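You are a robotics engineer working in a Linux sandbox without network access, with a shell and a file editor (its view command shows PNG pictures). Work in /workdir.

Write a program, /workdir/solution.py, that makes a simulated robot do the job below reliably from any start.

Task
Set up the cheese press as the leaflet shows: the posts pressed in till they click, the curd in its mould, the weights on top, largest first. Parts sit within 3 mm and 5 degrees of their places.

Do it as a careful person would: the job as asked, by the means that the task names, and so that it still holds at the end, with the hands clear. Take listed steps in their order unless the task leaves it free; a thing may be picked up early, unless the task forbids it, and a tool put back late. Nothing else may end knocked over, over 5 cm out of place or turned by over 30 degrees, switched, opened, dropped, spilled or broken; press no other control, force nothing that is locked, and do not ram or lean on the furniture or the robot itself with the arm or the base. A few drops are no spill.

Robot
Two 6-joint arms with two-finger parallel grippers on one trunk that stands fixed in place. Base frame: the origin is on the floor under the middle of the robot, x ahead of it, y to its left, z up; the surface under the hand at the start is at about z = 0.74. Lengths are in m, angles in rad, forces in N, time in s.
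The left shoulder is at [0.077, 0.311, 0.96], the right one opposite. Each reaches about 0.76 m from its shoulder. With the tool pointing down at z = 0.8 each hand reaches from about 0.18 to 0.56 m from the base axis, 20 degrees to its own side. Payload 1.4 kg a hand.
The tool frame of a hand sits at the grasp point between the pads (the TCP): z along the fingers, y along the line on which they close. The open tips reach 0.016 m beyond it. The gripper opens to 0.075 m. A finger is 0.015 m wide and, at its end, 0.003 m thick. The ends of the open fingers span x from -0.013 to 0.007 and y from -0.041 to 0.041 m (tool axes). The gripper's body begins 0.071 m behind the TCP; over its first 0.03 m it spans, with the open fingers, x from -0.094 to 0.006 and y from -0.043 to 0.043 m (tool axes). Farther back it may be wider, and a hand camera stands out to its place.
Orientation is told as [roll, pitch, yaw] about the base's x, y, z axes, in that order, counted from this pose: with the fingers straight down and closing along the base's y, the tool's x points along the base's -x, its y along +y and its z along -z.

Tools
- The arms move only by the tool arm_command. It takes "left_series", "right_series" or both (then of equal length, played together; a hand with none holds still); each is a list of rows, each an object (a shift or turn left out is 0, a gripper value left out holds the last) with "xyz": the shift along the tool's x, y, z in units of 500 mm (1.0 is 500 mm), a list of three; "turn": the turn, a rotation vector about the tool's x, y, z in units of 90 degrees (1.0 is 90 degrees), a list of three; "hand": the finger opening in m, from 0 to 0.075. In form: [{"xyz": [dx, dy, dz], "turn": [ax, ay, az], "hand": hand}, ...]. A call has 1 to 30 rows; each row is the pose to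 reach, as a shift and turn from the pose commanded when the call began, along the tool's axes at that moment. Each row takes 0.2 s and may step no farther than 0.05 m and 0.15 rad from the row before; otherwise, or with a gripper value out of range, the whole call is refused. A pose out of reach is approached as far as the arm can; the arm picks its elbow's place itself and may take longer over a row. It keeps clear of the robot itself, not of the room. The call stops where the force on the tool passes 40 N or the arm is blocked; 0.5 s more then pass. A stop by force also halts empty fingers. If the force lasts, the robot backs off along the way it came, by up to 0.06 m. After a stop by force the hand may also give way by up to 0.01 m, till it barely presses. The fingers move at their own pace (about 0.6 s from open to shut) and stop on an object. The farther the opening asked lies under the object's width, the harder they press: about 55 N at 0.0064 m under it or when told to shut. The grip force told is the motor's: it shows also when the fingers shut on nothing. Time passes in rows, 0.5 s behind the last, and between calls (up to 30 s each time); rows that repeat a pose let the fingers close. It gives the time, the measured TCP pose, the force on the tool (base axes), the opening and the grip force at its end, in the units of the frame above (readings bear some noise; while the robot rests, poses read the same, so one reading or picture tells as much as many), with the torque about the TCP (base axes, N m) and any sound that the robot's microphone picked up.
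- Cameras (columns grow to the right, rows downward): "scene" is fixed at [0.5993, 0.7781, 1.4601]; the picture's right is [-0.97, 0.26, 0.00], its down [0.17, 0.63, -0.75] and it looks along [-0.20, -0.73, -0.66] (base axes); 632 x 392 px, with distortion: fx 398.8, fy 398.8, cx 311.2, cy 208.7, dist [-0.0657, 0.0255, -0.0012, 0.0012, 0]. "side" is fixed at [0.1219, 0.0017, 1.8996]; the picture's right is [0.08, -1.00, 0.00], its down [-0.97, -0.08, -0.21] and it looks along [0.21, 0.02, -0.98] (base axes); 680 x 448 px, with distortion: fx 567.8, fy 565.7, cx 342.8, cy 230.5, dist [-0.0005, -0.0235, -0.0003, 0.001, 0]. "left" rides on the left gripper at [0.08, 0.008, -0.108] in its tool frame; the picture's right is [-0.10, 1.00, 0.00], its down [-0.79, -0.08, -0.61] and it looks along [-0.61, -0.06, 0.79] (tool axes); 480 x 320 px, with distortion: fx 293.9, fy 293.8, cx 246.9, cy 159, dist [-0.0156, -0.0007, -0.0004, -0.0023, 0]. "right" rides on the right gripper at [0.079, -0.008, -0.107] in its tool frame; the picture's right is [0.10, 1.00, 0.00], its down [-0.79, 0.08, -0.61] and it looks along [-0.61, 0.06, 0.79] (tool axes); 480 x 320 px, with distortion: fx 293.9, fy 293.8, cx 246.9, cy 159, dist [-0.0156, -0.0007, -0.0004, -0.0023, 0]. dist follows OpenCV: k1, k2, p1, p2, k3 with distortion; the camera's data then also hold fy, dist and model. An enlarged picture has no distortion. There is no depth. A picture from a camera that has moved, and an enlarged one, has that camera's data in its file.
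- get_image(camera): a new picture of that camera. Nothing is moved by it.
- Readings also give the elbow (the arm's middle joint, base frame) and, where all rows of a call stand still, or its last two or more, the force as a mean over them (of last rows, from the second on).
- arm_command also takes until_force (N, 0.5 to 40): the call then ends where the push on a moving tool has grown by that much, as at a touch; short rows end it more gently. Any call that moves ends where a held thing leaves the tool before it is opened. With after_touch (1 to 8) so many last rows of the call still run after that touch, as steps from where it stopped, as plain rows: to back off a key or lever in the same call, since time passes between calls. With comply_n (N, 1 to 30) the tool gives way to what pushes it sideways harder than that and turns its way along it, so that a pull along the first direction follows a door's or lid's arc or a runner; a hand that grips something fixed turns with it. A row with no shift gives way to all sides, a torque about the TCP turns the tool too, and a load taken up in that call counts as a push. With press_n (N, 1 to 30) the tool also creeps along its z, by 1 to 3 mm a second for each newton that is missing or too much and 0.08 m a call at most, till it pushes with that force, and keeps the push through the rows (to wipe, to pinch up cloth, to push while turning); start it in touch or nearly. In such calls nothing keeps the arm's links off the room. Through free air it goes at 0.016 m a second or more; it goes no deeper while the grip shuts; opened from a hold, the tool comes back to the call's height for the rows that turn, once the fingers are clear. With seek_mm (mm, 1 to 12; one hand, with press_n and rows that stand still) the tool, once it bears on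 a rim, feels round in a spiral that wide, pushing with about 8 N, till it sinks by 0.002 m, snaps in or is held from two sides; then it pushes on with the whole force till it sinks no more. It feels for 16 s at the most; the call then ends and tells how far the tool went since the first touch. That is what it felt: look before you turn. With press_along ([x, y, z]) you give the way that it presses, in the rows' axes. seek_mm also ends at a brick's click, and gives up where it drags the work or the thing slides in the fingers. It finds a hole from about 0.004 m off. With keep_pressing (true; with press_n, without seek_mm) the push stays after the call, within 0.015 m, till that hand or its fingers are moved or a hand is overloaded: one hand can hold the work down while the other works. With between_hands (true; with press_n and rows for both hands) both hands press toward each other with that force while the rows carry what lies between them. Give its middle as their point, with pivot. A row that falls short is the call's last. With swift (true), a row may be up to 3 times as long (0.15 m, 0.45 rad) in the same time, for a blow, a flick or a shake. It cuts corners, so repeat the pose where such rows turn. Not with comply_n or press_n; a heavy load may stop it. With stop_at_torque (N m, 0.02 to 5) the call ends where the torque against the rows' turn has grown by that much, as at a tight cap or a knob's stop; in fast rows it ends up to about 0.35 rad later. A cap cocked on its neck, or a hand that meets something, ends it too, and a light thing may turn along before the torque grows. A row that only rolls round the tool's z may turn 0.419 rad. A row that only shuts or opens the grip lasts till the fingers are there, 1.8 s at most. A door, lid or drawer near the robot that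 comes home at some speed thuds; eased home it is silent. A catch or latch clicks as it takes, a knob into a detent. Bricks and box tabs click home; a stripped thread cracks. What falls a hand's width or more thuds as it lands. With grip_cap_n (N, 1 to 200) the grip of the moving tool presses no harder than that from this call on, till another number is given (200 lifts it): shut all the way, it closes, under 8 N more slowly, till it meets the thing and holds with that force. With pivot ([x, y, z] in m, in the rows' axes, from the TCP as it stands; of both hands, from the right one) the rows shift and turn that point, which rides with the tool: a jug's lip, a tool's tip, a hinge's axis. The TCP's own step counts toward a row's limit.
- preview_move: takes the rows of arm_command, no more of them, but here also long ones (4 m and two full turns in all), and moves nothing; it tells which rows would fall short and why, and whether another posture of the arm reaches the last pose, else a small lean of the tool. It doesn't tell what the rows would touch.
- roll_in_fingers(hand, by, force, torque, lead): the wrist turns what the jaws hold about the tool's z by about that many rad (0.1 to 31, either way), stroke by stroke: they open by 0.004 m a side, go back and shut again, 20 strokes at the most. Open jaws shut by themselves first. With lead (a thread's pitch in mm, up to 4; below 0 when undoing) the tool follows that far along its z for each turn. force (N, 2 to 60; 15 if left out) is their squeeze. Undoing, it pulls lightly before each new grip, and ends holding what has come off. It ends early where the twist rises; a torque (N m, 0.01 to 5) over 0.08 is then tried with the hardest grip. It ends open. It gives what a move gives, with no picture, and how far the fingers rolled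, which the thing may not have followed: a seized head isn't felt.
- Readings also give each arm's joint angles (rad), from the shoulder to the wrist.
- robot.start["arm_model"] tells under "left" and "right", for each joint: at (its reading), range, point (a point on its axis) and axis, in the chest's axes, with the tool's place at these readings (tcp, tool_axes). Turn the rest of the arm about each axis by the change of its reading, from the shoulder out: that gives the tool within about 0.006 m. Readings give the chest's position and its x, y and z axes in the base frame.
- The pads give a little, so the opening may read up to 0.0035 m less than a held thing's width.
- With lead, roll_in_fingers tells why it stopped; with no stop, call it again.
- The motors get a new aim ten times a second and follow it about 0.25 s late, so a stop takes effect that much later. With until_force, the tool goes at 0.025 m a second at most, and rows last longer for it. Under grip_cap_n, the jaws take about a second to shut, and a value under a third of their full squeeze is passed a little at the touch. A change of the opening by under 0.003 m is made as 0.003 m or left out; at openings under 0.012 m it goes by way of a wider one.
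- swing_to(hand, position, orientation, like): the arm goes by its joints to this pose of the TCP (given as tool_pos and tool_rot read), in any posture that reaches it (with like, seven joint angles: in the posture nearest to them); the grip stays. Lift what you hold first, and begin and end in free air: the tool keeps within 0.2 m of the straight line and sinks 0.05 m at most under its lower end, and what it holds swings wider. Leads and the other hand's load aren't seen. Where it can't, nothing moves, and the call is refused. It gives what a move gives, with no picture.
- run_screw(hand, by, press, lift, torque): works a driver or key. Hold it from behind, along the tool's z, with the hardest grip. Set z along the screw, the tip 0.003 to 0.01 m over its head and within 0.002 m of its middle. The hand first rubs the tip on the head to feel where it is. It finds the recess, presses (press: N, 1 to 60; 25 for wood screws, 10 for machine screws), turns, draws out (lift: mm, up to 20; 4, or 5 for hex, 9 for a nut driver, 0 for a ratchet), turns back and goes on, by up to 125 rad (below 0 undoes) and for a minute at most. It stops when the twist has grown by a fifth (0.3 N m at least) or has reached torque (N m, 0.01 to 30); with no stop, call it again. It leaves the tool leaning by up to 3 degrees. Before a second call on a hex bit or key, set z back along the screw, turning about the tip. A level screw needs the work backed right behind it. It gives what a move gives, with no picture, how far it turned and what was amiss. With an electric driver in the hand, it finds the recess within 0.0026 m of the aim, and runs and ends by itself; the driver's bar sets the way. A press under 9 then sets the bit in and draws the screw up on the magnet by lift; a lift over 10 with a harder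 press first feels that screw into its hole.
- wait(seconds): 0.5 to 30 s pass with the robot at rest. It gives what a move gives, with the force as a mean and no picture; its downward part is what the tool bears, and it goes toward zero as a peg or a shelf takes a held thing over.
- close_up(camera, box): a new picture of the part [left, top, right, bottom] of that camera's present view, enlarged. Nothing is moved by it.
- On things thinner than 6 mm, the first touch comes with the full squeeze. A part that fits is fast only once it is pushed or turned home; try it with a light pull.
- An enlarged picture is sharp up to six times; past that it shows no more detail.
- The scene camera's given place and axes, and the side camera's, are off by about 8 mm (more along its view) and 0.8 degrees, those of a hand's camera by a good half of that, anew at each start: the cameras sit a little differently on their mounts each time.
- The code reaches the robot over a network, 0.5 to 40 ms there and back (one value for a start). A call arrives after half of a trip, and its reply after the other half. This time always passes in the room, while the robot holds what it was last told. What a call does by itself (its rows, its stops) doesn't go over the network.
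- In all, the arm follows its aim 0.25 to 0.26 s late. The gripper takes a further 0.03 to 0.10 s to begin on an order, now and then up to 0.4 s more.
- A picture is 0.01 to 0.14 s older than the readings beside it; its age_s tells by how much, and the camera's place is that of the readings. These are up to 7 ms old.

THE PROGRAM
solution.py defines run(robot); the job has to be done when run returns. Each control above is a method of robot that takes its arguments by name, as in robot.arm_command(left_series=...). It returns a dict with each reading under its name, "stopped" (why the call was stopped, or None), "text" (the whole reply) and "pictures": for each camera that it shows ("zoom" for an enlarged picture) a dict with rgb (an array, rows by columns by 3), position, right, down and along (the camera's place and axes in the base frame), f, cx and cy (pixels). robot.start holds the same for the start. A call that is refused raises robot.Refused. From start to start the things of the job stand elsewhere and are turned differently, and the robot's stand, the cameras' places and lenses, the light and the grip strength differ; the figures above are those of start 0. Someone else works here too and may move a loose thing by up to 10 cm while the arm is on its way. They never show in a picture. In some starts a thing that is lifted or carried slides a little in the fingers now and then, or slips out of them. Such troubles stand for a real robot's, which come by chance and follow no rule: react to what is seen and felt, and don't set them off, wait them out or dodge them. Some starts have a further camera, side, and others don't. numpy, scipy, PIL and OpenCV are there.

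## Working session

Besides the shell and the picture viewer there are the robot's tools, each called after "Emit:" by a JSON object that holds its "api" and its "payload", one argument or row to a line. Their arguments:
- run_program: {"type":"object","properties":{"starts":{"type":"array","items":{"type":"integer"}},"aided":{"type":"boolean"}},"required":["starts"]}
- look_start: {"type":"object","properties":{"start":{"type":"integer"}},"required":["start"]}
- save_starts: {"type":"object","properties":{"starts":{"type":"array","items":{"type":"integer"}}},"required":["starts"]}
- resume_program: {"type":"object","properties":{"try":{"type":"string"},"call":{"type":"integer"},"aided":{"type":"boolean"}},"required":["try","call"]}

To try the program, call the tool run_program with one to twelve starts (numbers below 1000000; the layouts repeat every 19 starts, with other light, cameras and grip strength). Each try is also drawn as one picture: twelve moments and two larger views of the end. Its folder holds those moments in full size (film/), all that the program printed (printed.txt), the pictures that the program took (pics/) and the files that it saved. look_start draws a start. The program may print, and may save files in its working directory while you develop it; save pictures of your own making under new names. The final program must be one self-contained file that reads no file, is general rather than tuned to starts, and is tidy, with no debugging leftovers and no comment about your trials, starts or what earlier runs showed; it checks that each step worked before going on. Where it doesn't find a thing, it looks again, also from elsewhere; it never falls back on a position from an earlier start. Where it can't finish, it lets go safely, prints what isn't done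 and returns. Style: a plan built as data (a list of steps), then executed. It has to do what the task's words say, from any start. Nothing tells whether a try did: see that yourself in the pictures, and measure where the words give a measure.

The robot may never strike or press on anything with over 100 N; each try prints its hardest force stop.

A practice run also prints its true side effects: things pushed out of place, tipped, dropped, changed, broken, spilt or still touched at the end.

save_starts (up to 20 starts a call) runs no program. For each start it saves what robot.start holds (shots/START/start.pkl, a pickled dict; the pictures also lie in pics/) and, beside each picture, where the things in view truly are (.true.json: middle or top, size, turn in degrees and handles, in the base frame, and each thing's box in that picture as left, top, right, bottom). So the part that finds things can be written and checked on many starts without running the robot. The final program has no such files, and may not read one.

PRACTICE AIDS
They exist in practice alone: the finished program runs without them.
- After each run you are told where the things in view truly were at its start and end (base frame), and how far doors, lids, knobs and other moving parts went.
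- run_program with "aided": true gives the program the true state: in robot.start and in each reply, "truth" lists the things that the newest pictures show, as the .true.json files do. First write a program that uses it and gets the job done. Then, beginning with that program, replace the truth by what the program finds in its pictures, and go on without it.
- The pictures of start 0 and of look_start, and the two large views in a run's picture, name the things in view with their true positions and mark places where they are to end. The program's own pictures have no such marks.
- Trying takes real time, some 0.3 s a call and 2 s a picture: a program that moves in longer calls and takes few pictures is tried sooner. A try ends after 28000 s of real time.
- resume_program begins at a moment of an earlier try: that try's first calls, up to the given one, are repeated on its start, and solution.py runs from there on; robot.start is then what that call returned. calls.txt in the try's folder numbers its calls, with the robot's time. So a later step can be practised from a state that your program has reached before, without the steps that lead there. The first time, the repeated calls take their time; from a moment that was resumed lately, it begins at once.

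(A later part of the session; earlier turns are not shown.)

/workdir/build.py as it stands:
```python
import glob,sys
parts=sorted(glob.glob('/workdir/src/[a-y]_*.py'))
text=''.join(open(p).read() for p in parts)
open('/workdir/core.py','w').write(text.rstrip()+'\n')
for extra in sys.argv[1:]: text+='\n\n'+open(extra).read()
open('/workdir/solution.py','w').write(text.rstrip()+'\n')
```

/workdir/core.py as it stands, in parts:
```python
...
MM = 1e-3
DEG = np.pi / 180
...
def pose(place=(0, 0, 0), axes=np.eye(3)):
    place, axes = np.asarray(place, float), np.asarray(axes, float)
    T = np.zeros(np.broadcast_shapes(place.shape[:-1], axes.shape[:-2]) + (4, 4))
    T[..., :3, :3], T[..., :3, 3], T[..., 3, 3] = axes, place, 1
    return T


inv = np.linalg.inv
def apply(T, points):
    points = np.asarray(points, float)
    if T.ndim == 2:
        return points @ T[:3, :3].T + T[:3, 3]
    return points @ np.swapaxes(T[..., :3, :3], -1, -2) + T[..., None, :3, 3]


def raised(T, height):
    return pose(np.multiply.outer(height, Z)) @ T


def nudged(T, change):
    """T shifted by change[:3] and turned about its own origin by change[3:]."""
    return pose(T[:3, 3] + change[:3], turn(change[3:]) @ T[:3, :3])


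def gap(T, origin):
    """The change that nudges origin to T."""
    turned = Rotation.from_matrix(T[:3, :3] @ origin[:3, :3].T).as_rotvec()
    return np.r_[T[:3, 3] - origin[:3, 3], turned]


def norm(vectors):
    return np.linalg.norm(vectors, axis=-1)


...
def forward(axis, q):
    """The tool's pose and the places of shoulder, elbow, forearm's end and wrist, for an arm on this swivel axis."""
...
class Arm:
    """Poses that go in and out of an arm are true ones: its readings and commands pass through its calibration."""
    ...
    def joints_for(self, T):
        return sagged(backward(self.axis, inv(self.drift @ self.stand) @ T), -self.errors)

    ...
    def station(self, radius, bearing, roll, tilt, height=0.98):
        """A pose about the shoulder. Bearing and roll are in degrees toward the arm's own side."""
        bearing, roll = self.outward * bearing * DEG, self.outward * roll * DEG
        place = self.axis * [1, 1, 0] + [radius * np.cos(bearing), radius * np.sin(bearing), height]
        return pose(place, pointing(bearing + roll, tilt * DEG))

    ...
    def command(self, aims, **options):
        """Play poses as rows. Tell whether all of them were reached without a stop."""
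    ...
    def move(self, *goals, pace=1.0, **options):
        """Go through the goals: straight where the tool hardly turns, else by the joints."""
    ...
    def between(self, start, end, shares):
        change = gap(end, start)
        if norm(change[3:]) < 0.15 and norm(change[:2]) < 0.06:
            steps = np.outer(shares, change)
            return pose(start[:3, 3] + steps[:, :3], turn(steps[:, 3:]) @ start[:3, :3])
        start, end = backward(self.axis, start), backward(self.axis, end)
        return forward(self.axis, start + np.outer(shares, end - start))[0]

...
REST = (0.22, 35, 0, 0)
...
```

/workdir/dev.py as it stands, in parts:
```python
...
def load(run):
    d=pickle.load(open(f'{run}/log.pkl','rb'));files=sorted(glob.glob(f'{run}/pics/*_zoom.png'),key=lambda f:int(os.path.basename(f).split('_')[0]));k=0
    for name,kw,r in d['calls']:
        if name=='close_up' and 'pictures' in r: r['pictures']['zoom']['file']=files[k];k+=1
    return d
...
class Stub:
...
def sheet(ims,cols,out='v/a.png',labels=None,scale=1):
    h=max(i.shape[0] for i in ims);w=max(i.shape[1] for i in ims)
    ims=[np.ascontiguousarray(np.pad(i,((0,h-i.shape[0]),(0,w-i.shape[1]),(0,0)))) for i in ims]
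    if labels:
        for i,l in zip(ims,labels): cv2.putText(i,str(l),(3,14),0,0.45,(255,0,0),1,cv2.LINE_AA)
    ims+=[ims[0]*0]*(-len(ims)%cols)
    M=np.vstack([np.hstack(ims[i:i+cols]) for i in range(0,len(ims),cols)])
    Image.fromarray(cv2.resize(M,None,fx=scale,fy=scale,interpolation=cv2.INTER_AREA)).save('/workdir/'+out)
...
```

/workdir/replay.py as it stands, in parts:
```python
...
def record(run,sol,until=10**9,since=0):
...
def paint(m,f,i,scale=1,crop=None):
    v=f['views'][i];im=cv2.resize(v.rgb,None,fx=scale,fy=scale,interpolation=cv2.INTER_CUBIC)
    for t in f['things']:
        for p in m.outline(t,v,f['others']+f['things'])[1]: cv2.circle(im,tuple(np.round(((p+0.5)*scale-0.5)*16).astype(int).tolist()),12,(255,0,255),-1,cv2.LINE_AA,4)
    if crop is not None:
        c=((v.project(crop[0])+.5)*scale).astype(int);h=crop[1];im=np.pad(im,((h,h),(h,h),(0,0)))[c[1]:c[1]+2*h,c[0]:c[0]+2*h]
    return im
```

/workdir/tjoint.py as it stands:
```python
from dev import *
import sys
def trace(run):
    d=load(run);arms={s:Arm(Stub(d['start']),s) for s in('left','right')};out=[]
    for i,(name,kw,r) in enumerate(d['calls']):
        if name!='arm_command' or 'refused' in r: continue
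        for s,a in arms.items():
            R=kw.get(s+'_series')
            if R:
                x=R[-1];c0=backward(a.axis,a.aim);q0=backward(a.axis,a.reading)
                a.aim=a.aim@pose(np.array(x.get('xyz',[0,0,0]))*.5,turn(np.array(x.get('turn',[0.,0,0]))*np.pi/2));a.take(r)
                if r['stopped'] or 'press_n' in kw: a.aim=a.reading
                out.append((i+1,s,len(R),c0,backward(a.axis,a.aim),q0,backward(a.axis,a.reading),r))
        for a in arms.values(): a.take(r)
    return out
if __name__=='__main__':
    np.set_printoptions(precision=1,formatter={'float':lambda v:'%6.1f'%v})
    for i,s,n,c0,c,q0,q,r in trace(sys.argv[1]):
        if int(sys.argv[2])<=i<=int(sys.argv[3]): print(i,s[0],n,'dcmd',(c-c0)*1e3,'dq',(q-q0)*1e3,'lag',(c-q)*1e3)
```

View /workdir/v/a.png

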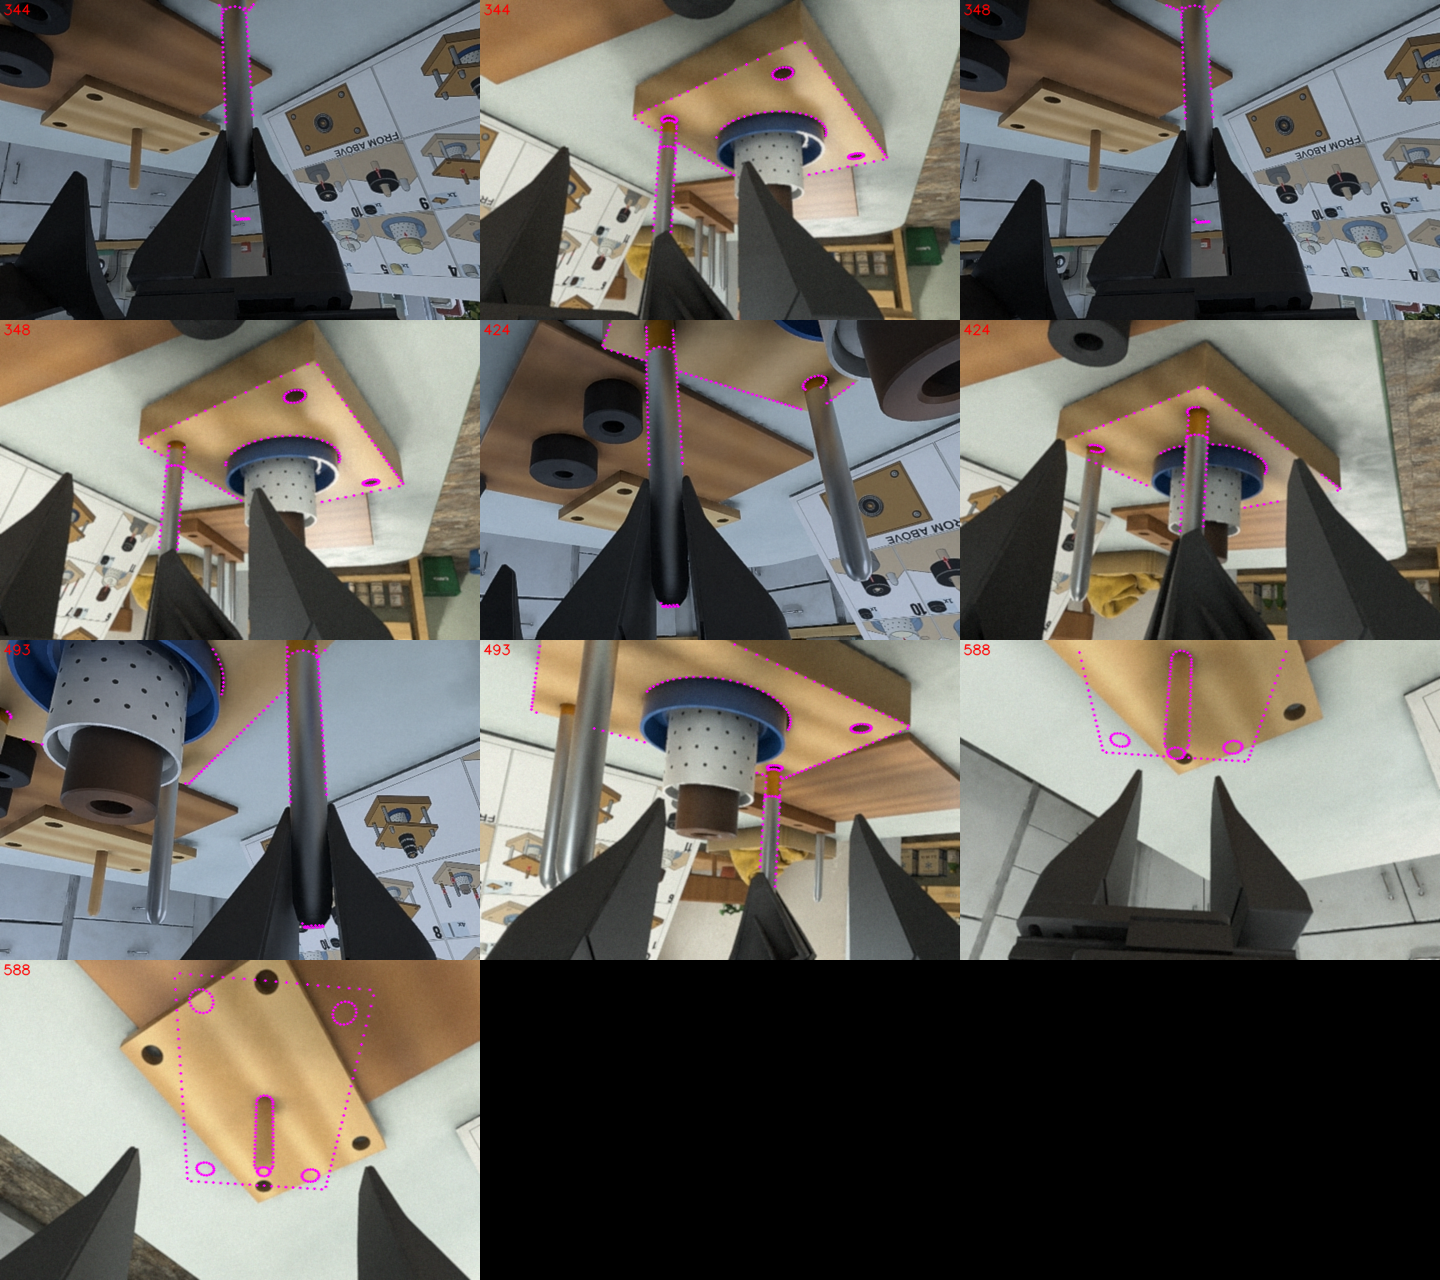

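```bash
cd /workdir; cat > t1.py <<'E'
from replay import *
from dev import sheet
m,F,r=record('runs/008_start40','runs/008_start40/sol.py',until=390,since=300)
ims=[];L=[]
for c in (309,312,321,331,335,374,384):
    f=max([f for f in F if f['call']==c],key=lambda f:f['q'][0])
    for i in range(2 if c==335 else 1): ims.append(paint(m,f,i));L.append(c)
sheet(ims,3,labels=L)
E
OMP_NUM_THREADS=1 python t1.py
```

```text
(no output)
```

```bash
cd /workdir; grep -v -e settled -e spot -e "meas " runs/008_start38/notes.txt | sed -n 16,48p | cut -c1-200; grep -B7 -A1 "left the tool" runs/008_start48/notes.txt | head -12| cut -c1-200
```

```text
#86 ===== dish
#106 closed 2.3 mm 55.1 N
   #107 {'stopped': 'stopped in row 6 (left hand): the held thing left the tool; the commanded pose is now the measured one', 'stopped in row 6 (left hand)': 'the held thing left the tool; the command
#108 lifted q 0.14 [-3.2 -1.2 -2.8  1.7  0.9 -1.2] open 1.4
#122 down [ 2.2 -2.7  5.1] F [ 3.5 -2.4 -0.1]
#126 released
#126 ===== mould
#144 closed 58.3 mm 8.6 N
#146 lifted q 0.73 [-0.1  0.1 -0.8 -0.1 -0.1  0. ] open 58.3
#168 down [ 2.1 -2.6  8.1] F [-0.8 -0.9  1.1]
#172 released
#172 ===== curd
#192 closed 48.4 mm 7.5 N
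#194 lifted q 0.93 [-0.1  0.1  0.6  0.4 -0.7 -0.2] open 48.4
#205 down [-0.9  0.1 44.3] F [ 1.9 -0.7 -1.6]
#206 down [-0.5 -0.6 36. ] F [ 3.3 -2.9  0.6]
#210 released
#210 ===== follower
#228 closed 14.9 mm 22.2 N
#230 lifted q 0.81 [ 0.7  0.   0.1  0.1 -0.1 -0. ] open 14.9
#257 down [ 0.4 -1.1 16.6] F [ 0.5 -0.1  0. ]
#258 down [ 0.5 -0.9  6.5] F [-0.3  0.5  0.1]
#262 released
#262 ===== pusher
#280 closed 37.6 mm 21.0 N
#282 lifted q 0.87 [-0.6  0.1  0.5  0.1 -0.1 -0.1] open 37.6
#305 down [ 0.6 -1.2 18.2] F [ 0.  -0.4  0.6]
#306 down [-0.2 -1.   7.2] F [ 2.6 -2.   2.4]
#310 released
#310 ===== post 1
#335 closed 13.0 mm 54.9 N
#337 lifted q 0.66 [-3.   0.5  0.5 -0.4 -1.2  0.2] open 13.0
#351 down [ 0.2 -2.7 29.5] F [ 0.1 -0.4  4.7]
middle weight [ 323.6 -316.7  763. ] 0
#84 ===== dish
#86 spot q 0.95 [1.3 0.2 1.7] lean 0.2 z 750.0
#89 spot q 0.97 [-0.1  1.3 -0.4] lean 0.1 z 749.6
#94 spot q 0.96 [ 0.7 -0.6 -1. ] lean 0.1 z 748.6
#96 closed 3.6 mm 28.9 N
#98 lifted q 0.92 [-2.6  0.8 -1.2  0.4  0.  -0.9] open 3.6
   #100 {'stopped': 'stopped in row 6 (left hand): the held thing left the tool; the commanded pose is now the measured one', 'stopped in row 6 (left hand)': 'the held thing left the tool; the command
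Traceback (most recent call last):
--
    place.place(step, place.pick(step))
    ~~~~~~~~~~~^^^^^^^^^^^^^^^^^^^^^^^^
```

View /workdir/v/a.png

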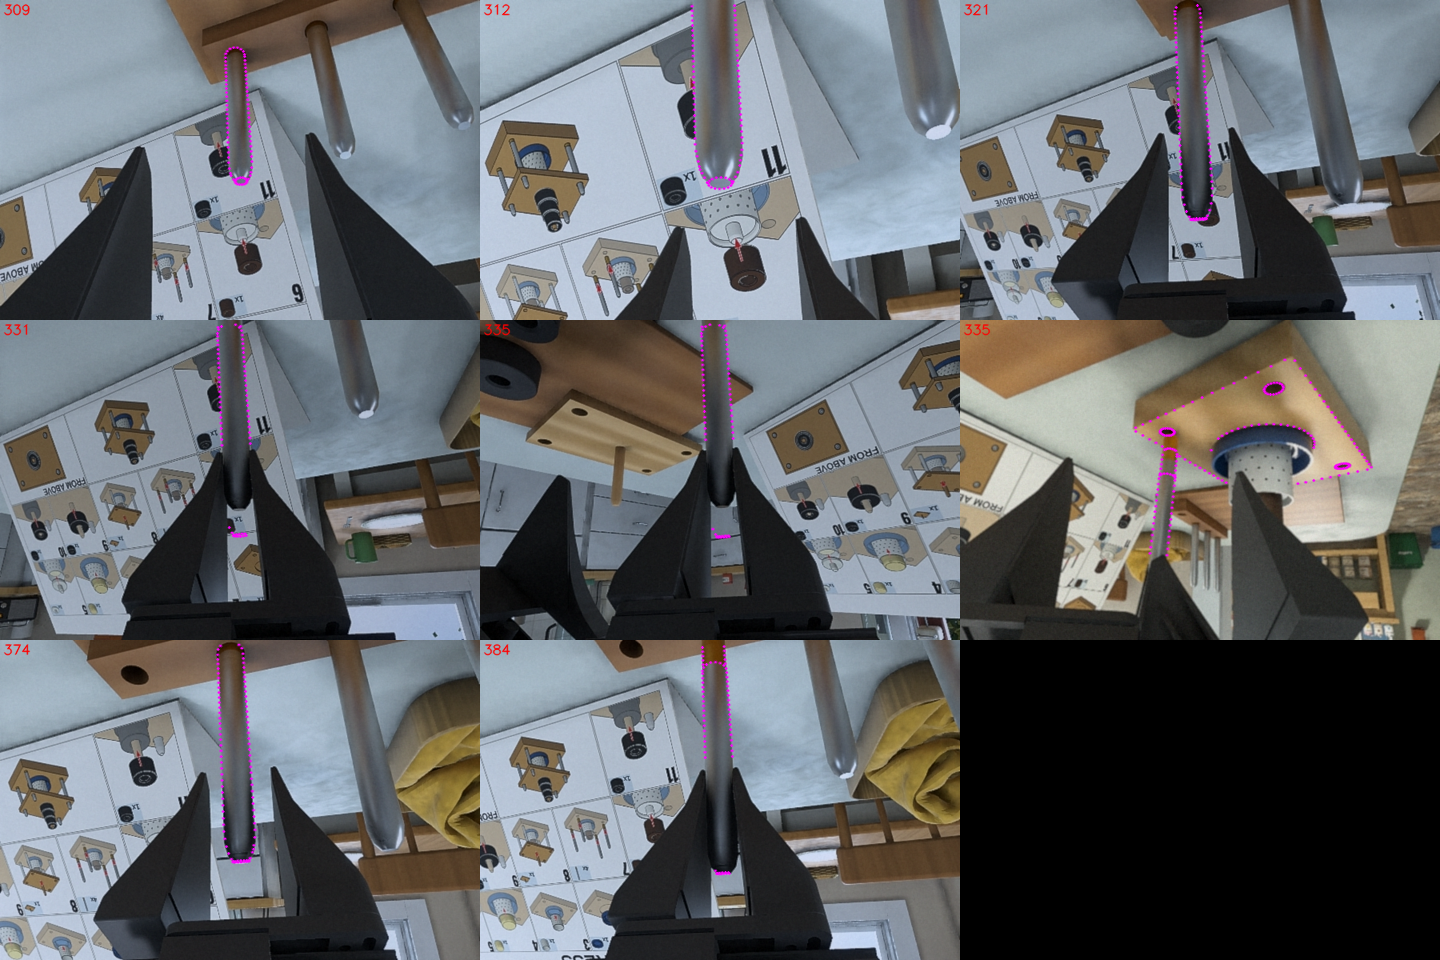

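```bash
cd /workdir; cat > tk.py <<'E'
from tjoint import *
def jac(axis,q):
    T=forward(axis,q)[0];return np.array([gap(forward(axis,q+1e-4*e)[0],T)/1e-4 for e in np.eye(6)]).T
for run in sorted(glob.glob('runs/008*')):
    d=load(run);ax=Arm(Stub(d['start']),'left').axis;L=[];Tq=[]
    end=min([i for i,c in enumerate(d['calls']) if 'press_n' in c[1] or c[2].get('stopped')]+[1e9])
    for i,s,n,c0,c,q0,q,r in trace(run):
        if s=='left' and i<=end:
            L.append(c-q);Tq.append(-jac(ax,q).T@np.r_[r['left_force'],r['left_wrist_torque']])
    L=np.array(L);Tq=np.array(Tq)
    print(run[-2:],len(L),' | '.join('%.0f r%.2f'%(np.polyfit(L[:,j],Tq[:,j],1)[0],np.corrcoef(L[:,j],Tq[:,j])[0,1]) for j in range(6)))
E
python tk.py; grep -A22 "= post 1" runs/008_start38/notes.txt | grep -v -e spot| cut -c1-200; grep -e pressed -e stopped runs/008_start{38,42}/notes.txt | cut -c1-330
```

```text
38 40 14 r0.28 | -16 r-0.26 | 54 r0.42 | -15 r-0.15 | -11 r-0.30 | 5 r0.28
40 207 16 r0.17 | 19 r0.20 | 44 r0.26 | -9 r-0.07 | -1 r-0.02 | 3 r0.18
42 186 18 r0.25 | 17 r0.27 | 35 r0.26 | -8 r-0.08 | -5 r-0.16 | 6 r0.43
48 32 3 r0.04 | -26 r-0.32 | 66 r0.44 | -18 r-0.15 | -3 r-0.08 | 7 r0.28
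#310 ===== post 1
#335 closed 13.0 mm 54.9 N
#337 lifted q 0.66 [-3.   0.5  0.5 -0.4 -1.2  0.2] open 13.0
#341 meas 60/83 44/55 0/0 145/153 hand [0.3 1.  2.3] grip [ 0.1 -0.2 -0.7 -0.1 -1.6  0. ] off [ 1.6  1.9 51.6] lean 1.9
#348 settled 2.2
#350 meas 60/83 43/56 12/12 150/153 hand [-1.4  1.   1. ] grip [-1.6 -0.6  1.2  0.4 -0.7 -0.1] off [ 0.3 -0.  30.9] lean 0.8
#351 down [ 0.2 -2.7 29.5] F [ 0.1 -0.4  4.7]
#352 down [ 5.8 -9.8 29.3] F [ 3.  -1.8  7.7]
#354 meas 53/74 41/59 0/2 146/146 hand [ 0.8 -1.3 -2.1] grip [ 9.7 -0.2 -4.8  0.2  5.8 -0.1] off [-0.9 -3.4 26.7] lean 3.3
#355 pressed [ 2.2 -5.3 23.5] F [-5.2  5.6 16.5]
#357 meas 50/69 34/51 0/2 140/141 hand [-0.   0.1 -0.1] grip [ 3.   0.4 -3.1 -0.4  1.7  0.2] off [-0.3 -1.8 24.6] lean 3.7
   #358 {'left hand out of reach, approached as far as the arm can': "row 1 (row 1: the arm can't take that pose from this posture; short by 0.0 m and 0.07 rad)"}
#359 released
#359 ===== post 2
#388 closed 12.8 mm 55.0 N
#390 lifted q 0.85 [-0.4  0.7  0.7 -0.7  1.   0.2] open 12.8
#394 meas 73/81 37/40 60/63 103/107 hand [0.9 0.1 0.8] grip [ 0.2 -0.6 -1.2  0.3 -1.4 -0.1] off [-0.8 -0.7 25. ] lean 3.9
runs/008_start38/notes.txt:   #107 {'stopped': 'stopped in row 6 (left hand): the held thing left the tool; the commanded pose is now the measured one', 'stopped in row 6 (left hand)': 'the held thing left the tool; the commanded pose is now the measured one'}
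runs/008_start38/notes.txt:#355 pressed [ 2.2 -5.3 23.5] F [-5.2  5.6 16.5]
runs/008_start38/notes.txt:#435 pressed [ 1.1 -1.1  4.5] F [-7.5  4.9 19.8]
runs/008_start38/notes.txt:   #438 {'stopped': 'stopped in row 1 (left hand): the force on the tool passed its limit at 40 N (the readings are from after the stop); the commanded pose is now the measured one', 'heard': 'snap', 'stops so far': '1, the hardest at 40 N', 'stopped in row 1 (left hand)': 'the force on the tool passed
runs/008_start38/notes.txt:#513 pressed [ 29.5 -60.7  15.3] F [ 0.  -2.4  9.1]
runs/008_start38/notes.txt:#593 pressed [-17.2  30.3 -45.1] F [ 0.2 -0.7  2. ]
runs/008_start42/notes.txt:#328 pressed [ 2.2 -3.1  4.9] F [ 0.3  0.6 13.3]
runs/008_start42/notes.txt:#408 pressed [ 45.6 -66.5  17.7] F [ 2.2 -2.5  9. ]
runs/008_start42/notes.txt:#488 pressed [-17.5  23.4 -41.2] F [ 0.  -0.5 -0.2]
runs/008_start42/notes.txt:#531 pressed [ 59.8 -50.6  13.7] F [ 0.4 -0.2 11.3]
```

```bash
cd /workdir; cat > t1.py <<'E'
from replay import *
from dev import sheet
m,F,r=record('runs/008_start38','runs/008_start40/sol.py',until=440,since=300)
ims=[];L=[]
cs=sorted({f['call'] for f in F});print(cs)
for c in (cs[cs.index(337)-1],337,341,354):
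    f=max([f for f in F if f['call']==c],key=lambda f:f['q'][0])
    for i in range(2 if c>340 else 1): ims.append(paint(m,f,i));L.append(c)
sheet(ims,3,labels=L)
for i in list(range(426,446)):
    n,k,x=r.log[i];print(i+1,n,[(np.round(t['centre'],4).tolist(),t['tilt']) for t in x.get('truth',[]) if 'post' in t['name'] and t['centre'][1]<0.1],x.get('heard',''))
E
OMP_NUM_THREADS=1 python t1.py
```

```text
[304, 308, 313, 316, 327, 337, 341, 350, 354, 357, 362, 365, 380, 390, 394, 403, 412, 421, 430, 434, 437]
427 arm_command [([0.439, 0.01, 0.826], 1), ([0.434, -0.094, 0.826], 0)] 
428 arm_command [([0.439, 0.01, 0.826], 1), ([0.434, -0.094, 0.826], 0)] 
429 close_up [([0.439, 0.01, 0.826], 1), ([0.434, -0.094, 0.826], 0)] 
430 close_up [([0.439, 0.01, 0.826], 1), ([0.434, -0.094, 0.826], 0)] 
431 arm_command [([0.44, 0.009, 0.826], 1), ([0.434, -0.094, 0.826], 0)] 
432 arm_command [([0.443, 0.007, 0.826], 4), ([0.434, -0.094, 0.826], 0)] 
433 close_up [([0.443, 0.007, 0.826], 4), ([0.434, -0.094, 0.826], 0)] 
434 close_up [([0.443, 0.007, 0.826], 4), ([0.434, -0.094, 0.826], 0)] 
435 arm_command [([0.443, 0.007, 0.826], 4), ([0.434, -0.094, 0.826], 0)] 
436 close_up [([0.443, 0.007, 0.826], 4), ([0.434, -0.094, 0.826], 0)] 
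437 close_up [([0.443, 0.007, 0.826], 4), ([0.434, -0.094, 0.826], 0)] 
438 arm_command [([0.44, 0.009, 0.825], 0), ([0.434, -0.094, 0.826], 0)] snap
439 arm_command [([0.44, 0.009, 0.825], 0), ([0.434, -0.094, 0.826], 0)] 
440 arm_command [([0.44, 0.009, 0.825], 0), ([0.434, -0.094, 0.826], 0)] 
441 arm_command [([0.44, 0.009, 0.825], 0), ([0.434, -0.094, 0.826], 0)] 
442 close_up [([0.44, 0.009, 0.825], 0), ([0.434, -0.094, 0.826], 0)] 
443 arm_command [([0.44, 0.009, 0.825], 0), ([0.434, -0.094, 0.826], 0)] 
444 arm_command [([0.44, 0.009, 0.825], 0), ([0.434, -0.094, 0.826], 0)] 
445 close_up [([0.44, 0.009, 0.825], 0), ([0.434, -0.094, 0.826], 0)] 
446 arm_command [([0.44, 0.009, 0.825], 0), ([0.434, -0.094, 0.826], 0)] 
```

View /workdir/v/a.png

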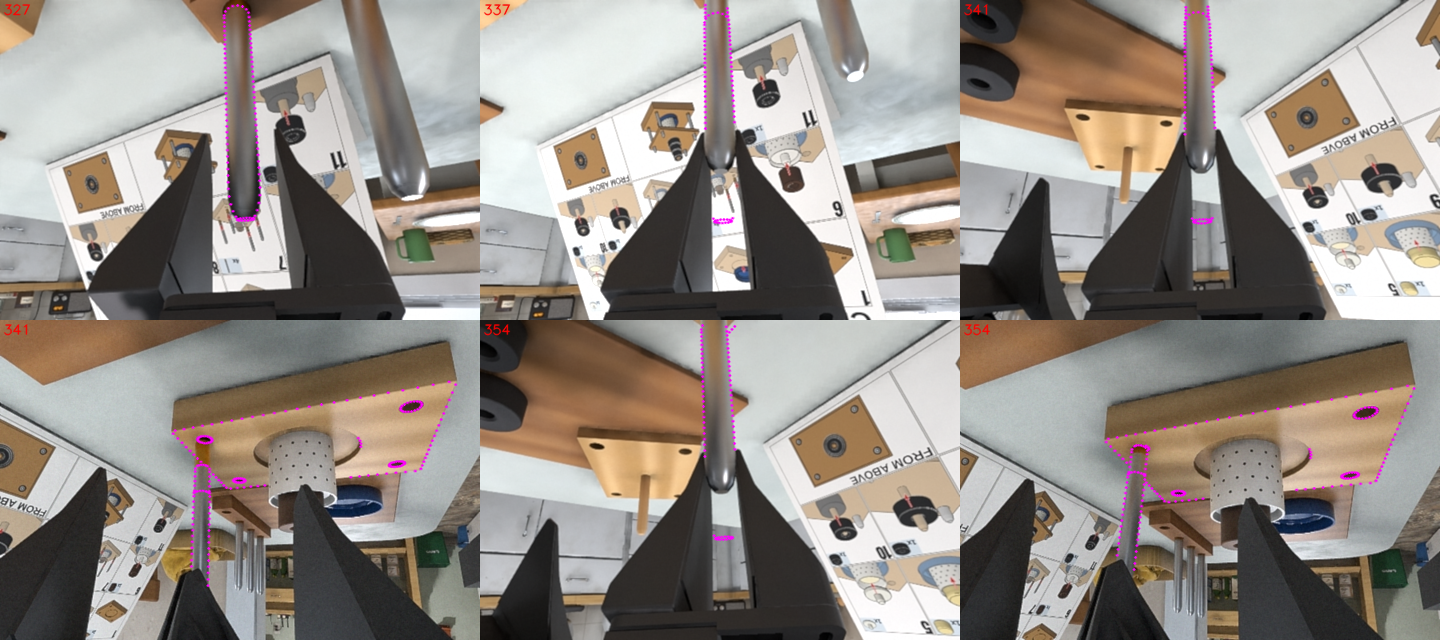

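```bash
cd /workdir; cat > tk.py <<'E'
from tjoint import *
def jac(axis,q):
    T=forward(axis,q)[0];return np.array([gap(forward(axis,q+1e-4*e)[0],T)/1e-4 for e in np.eye(6)]).T
for run in sorted(glob.glob('runs/008*'))[:3]:
    d=load(run);ax=Arm(Stub(d['start']),'left').axis;T=[t for t in trace(run) if t[1]=='left']
    p=min([i for i,c in enumerate(d['calls']) if 'press_n' in c[1]])+1
    k=[t[0] for t in T].index(p);r=T[k][-1];q=T[k][6]
    off=-np.mean([t[4]-t[6] for t in T[k+3:k+12]],0)
    tau=-jac(ax,q).T@np.r_[r['left_force'],r['left_wrist_torque']]
    print(run[-2:],'off',off*1e3,'tau',tau,'K',tau/off,r['left_force'],r['left_mean force'],r['left_wrist_torque'])
    for t in T[k-2:k]: r=t[-1];print('    ',(t[4]-t[6])*1e3,-jac(ax,t[6]).T@np.r_[r['left_force'],r['left_wrist_torque']])
d=load('runs/008_start38');print(d['calls'][437][2]['text'][:600])
E
python tk.py
```

```text
38 off [   2.63   17.18  207.49 -224.45   -0.97   -6.66] tau [ 0.03  8.24  3.73 -0.21  0.04 -0.04] K [ 12.92 479.78  17.96   0.94 -39.69   6.39] [-5.2, 5.6, 16.5] [-1.25, 1.82, 16.05] [0.17, 0.16, 0.03]
     [ -1.27  22.36  13.61 -18.14  -1.88   1.36] [0.13 2.38 1.55 0.36 0.03 0.02]
     [ 0.23 36.87 17.24 -4.27 -3.65 -0.46] [-0.56  4.14  3.29  1.29 -0.22  0.1 ]
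40 off [ -3.38  54.71  71.99 -62.29  27.65  -8.09] tau [-0.39  7.82  4.5   0.92 -0.1   0.05] K [114.83 142.87  62.51 -14.8   -3.62  -6.6 ] [-1.3, 2.0, 14.8] [-1.47, 1.46, 12.89] [0.17, 0.2, -0.03]
     [  0.71   4.97  -1.74 -16.63  -8.72   4.99] [ 0.51 -0.18 -1.53 -1.58  0.12 -0.09]
     [  0.26  17.75   7.16 -27.22  -5.87   3.9 ] [ 0.42  1.16 -0.88 -1.53  0.02  0.05]
42 off [ -9.32  48.66  56.35 -94.55  12.06   1.11] tau [-0.37  6.05  3.58  0.28 -0.06 -0.04] K [ 39.27 124.3   63.46  -2.94  -5.1  -40.16] [0.3, 0.6, 13.3] [0.77, -0.18, 10.06] [0.24, 0.34, 0.05]
     [-2.24 -8.42  4.46 -6.77  1.41 -0.15] [ 0.32  0.02  0.49  0.52  0.09 -0.03]
     [-2.69 -4.63  3.03 -9.14  1.58  0.28] [ 0.01  0.2   0.49  0.39  0.01 -0.01]
t: 509.3
left_tool_pos: [0.4464, -0.0127, 0.8426]
left_tool_rot: [-0.007, -0.625, -0.693]
left_force: [0.5, -0.1, -0.1]
left_mean force: [-5.38, 4.19, 20.03]
left_wrist_torque: [-0.02, -0.03, -0.03]
left_gripper_width: 0.0259
left_finger_force: 0.0
left_joint angles: [0.675, 0.595, 0.0, 1.691, 0.23, 1.555, -0.014]
left_elbow: [0.1911, 0.195, 1.1792]
right_tool_pos: [0.3456, -0.1333, 0.8829]
right_tool_rot: [0.051, -0.716, 0.913]
right_force: [-0.5, 0.2, 0.0]
right_mean force: [0.73, -0.11, -0.09]
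right_wrist_torque: [0.03, 0.01, -0.02]
right_gripper_width: 0.0751
right_finger_force: 0.0
right_
```

```bash
cd /workdir; cat > exp2.py <<'E'
def run(robot):
    a = Arm(robot, 'left'); a.move(a.station(*REST)); rng = np.random.default_rng(int(robot.start['left_tool_pos'][0] * 1e4))
    P = pose([0.02, 0, 0.035]); res = {}
    def rows(goal, n, dither=0):
        q = a.joints_for(goal) + a.lead; end = forward(a.axis, q)[0]
        R = list(a.between(a.aim, end, np.arange(1, n + 1) / n))
        if dither:
            R += [forward(a.axis, q + k * dither * np.array([0.5, 0.7, -1.3, 0.9, 0.5, 0.5]))[0] for k in (1, -0.8, 0.6, -0.4, 0.2, 0)]
        a.command(np.array(R))
    for trial in range(6):
        T = a.station(rng.uniform(0.4, 0.55), rng.uniform(-45, -25), rng.uniform(-20, 20), 30, 0.95)
        for name, n, gain, dither in (('r1g1', 1, 1, 0), ('r4g1', 4, 1, 0), ('r4g.7', 4, 0.7, 0), ('dith', 1, 0.9, 0.012)):
            a.lead = np.zeros(6); a.move(pose(np.r_[rng.uniform(-.02, .02, 2), 0.03]) @ T); errs = []
            for k, h in enumerate((12, 12, 12, 12, 12, 7, 2)):
                G = raised(T, h * MM)
                rows(G, max(n, 3 * (k == 0)), dither)
                miss = gap(G @ P, a.tool @ P); errs.append([norm(miss[:2]) * 1e3, abs(miss[2]) * 1e3, norm(miss[3:]) / DEG])
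                miss[3:] *= max(0, 1 - 0.6 * DEG / norm(miss[3:]))
                a.lead = a.lead + a.joints_for(nudged(G @ P, miss * gain) @ inv(P)) - a.joints_for(G)
            res.setdefault(name, []).append(errs)
    _pickle.dump(res, open('res.pkl', 'wb'))
E
python build.py exp2.py devlog.py
```

```text
(no output)
```

Emit:
{"api": "run_program", "payload": {
  "starts": [40,41],
  "aided": true
}}

```text
start 40: the program ran to its end; ended at 78 s after 68 calls; force stops 0; side effects: none; picture: runs/010_start40/film.png
truly, at the start (base frame, m): cheese press base middle [0.43, -0.002, 0.757], turned -76.0 degrees; whey dish middle [0.425, 0.215, 0.76], turned -90.0 degrees; cheese mould middle [0.53, 0.197, 0.777], turned -90.0 degrees; round of curd middle [0.531, 0.385, 0.767], turned 40.0 degrees; follower middle [0.399, 0.37, 0.762], turned -14.0 degrees; pusher block middle [0.525, 0.259, 0.765], turned 2.0 degrees; pressing plate middle [0.581, -0.349, 0.799], turned 177.0 degrees; large press weight middle [0.425, -0.27, 0.762], turned -89.0 degrees; middle press weight middle [0.356, -0.376, 0.761], turned -11.0 degrees; small press weight middle [0.424, -0.181, 0.762], turned -89.0 degrees; press post middle [0.61, 0.37, 0.818], turned -90.0 degrees; press post middle [0.61, 0.31, 0.818], turned -90.0 degrees; press post middle [0.61, 0.25, 0.818], turned -90.0 degrees; press post middle [0.61, 0.19, 0.818], turned -90.0 degrees; right cheese board middle [0.5, -0.271, 0.744], turned -89.0 degrees; left cheese board middle [0.505, 0.28, 0.755], turned -90.0 degrees
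truly, at the end (base frame, m): cheese press base middle [0.43, -0.002, 0.757], turned -76.0 degrees; whey dish middle [0.425, 0.215, 0.76], turned -90.0 degrees; cheese mould middle [0.53, 0.197, 0.777], turned -90.0 degrees; round of curd middle [0.531, 0.385, 0.767], turned 40.0 degrees; follower middle [0.399, 0.37, 0.762], turned -14.0 degrees; pusher block middle [0.525, 0.259, 0.765], turned 2.0 degrees; pressing plate middle [0.581, -0.349, 0.799], turned 177.0 degrees; large press weight middle [0.425, -0.27, 0.762], turned -89.0 degrees; middle press weight middle [0.356, -0.376, 0.761], turned -11.0 degrees; small press weight middle [0.424, -0.181, 0.762], turned -89.0 degrees; press post middle [0.61, 0.37, 0.818], turned -90.0 degrees; press post middle [0.61, 0.31, 0.818], turned -90.0 degrees; press post middle [0.61, 0.25, 0.818], turned -90.0 degrees; press post middle [0.61, 0.19, 0.818], turned -90.0 degrees; right cheese board middle [0.5, -0.271, 0.744], turned -89.0 degrees; left cheese board middle [0.505, 0.28, 0.755], turned -90.0 degrees
CRASH d
    self.take(self.robot.arm_command(**{f'{self.side}_series': rows}, **options))
              ~~~~~~~~~~~~~~~~~~~~~~^^^^^^^^^^^^^^^^^^^^^^^^^^^^^^^^^^^^^^^^^^^^
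  File "solution.py", line 1516, in call
    try: r = f(**kw)
             ~^^^^^^
    return self._answer()
           ~~~~~~~~~~~~^^
Refused: row 1 steps farther than a row can; nothing moved

calls 68 real 57 cpu 0

start 41: the program ran to its end; ended at 261 s after 193 calls; force stops 0; side effects: none; picture: runs/010_start41/film.png
truly, at the start (base frame, m): cheese press base middle [0.359, -0.107, 0.757], turned -119.0 degrees; whey dish middle [0.325, 0.115, 0.76], turned -90.0 degrees; cheese mould middle [0.43, 0.097, 0.777], turned -90.0 degrees; round of curd middle [0.49, 0.322, 0.764], turned 174.0 degrees; follower middle [0.322, 0.287, 0.762], turned 14.0 degrees; pusher block middle [0.413, 0.188, 0.765], turned 149.0 degrees; pressing plate middle [0.468, -0.383, 0.799], turned -91.0 degrees; large press weight middle [0.245, -0.432, 0.758], turned 71.0 degrees; middle press weight middle [0.329, -0.47, 0.762], turned -91.0 degrees; small press weight middle [0.333, -0.288, 0.762], turned -91.0 degrees; press post middle [0.51, 0.27, 0.818], turned -90.0 degrees; press post middle [0.51, 0.21, 0.818], turned -90.0 degrees; press post middle [0.51, 0.15, 0.818], turned -90.0 degrees; press post middle [0.51, 0.09, 0.818], turned -90.0 degrees; right cheese board middle [0.406, -0.382, 0.744], turned -91.0 degrees; left cheese board middle [0.405, 0.18, 0.755], turned -90.0 degrees
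truly, at the end (base frame, m): cheese press base middle [0.359, -0.107, 0.757], turned -119.0 degrees; whey dish middle [0.325, 0.115, 0.76], turned -90.0 degrees; cheese mould middle [0.43, 0.097, 0.777], turned -90.0 degrees; round of curd middle [0.49, 0.322, 0.764], turned 174.0 degrees; follower middle [0.322, 0.287, 0.762], turned 14.0 degrees; pusher block middle [0.413, 0.188, 0.765], turned 149.0 degrees; pressing plate middle [0.468, -0.383, 0.799], turned -91.0 degrees; large press weight middle [0.245, -0.432, 0.758], turned 71.0 degrees; middle press weight middle [0.329, -0.47, 0.762], turned -91.0 degrees; small press weight middle [0.333, -0.288, 0.762], turned -91.0 degrees; press post middle [0.51, 0.27, 0.818], turned -90.0 degrees; press post middle [0.51, 0.21, 0.818], turned -90.0 degrees; press post middle [0.51, 0.15, 0.818], turned -90.0 degrees; press post middle [0.51, 0.09, 0.818], turned -90.0 degrees; left cheese board middle [0.405, 0.18, 0.755], turned -90.0 degrees; cheese press leaflet middle [0.705, 0.004, 0.873], turned -87.0 degrees
calls 193 real 187 cpu 1
```

```bash
cd /workdir; python - <<'E'
from dev import *
R=[pickle.load(open(f,'rb')) for f in glob.glob('runs/010*/res.pkl')]
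for k in R[0]:
    e=np.concatenate([r[k] for r in R]);print(k,'xy',np.sqrt((e**2).mean(0))[:,0],'z',np.sqrt((e**2).mean(0))[:,1],'ang %.2f'%e[:,:,2].mean())
E
```

```text
r1g1 xy [1.58 0.84 1.16 1.4  1.07 1.39 1.48] z [2.19 1.54 1.79 2.48 1.52 1.21 4.12] ang 0.34
r4g1 xy [1.16 1.05 0.85 1.03 0.83 1.09 1.41] z [3.19 1.39 1.96 2.44 2.65 2.6  2.2 ] ang 0.33
r4g.7 xy [1.68 0.79 0.88 0.78 1.01 1.21 0.75] z [2.18 2.05 0.86 1.35 1.58 2.01 1.15] ang 0.31
dith xy [0.83 1.25 0.71 0.95 1.42 1.33 0.72] z [1.22 0.71 1.73 1.13 1.59 1.44 2.18] ang 0.24
```

```bash
cd /workdir; cat > t1.py <<'E'
from replay import *
from dev import sheet
m,F,r=record('runs/008_start40','runs/008_start40/sol.py',until=500,since=100)
ims=[];L=[]
for c,i,sc,h in ((234,0,1.5,0.012),(256,1,4,0.012),(177,0,1.2,0.018),(213,1,4,0.018),(121,0,1.2,0.028),(166,1,3,0.02),(268,0,1.5,.016),(493,1,5,0.012)):
    f=max([f for f in F if f['call']==c],key=lambda f:f['q'][0]);t=f['things'][0]
    ims.append(paint(m,f,i,sc,(m.apply(t.pose,[0,0,h]),170)));L.append(c)
sheet(ims,4,labels=L)
pickle.dump([(f['call'],f['who'],[(type(t.shape).__name__,t.pose) for t in f['things']]) for f in F],open('/tmp/f.pkl','wb'))
E
OMP_NUM_THREADS=1 python t1.py
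```

```text
(no output)
```

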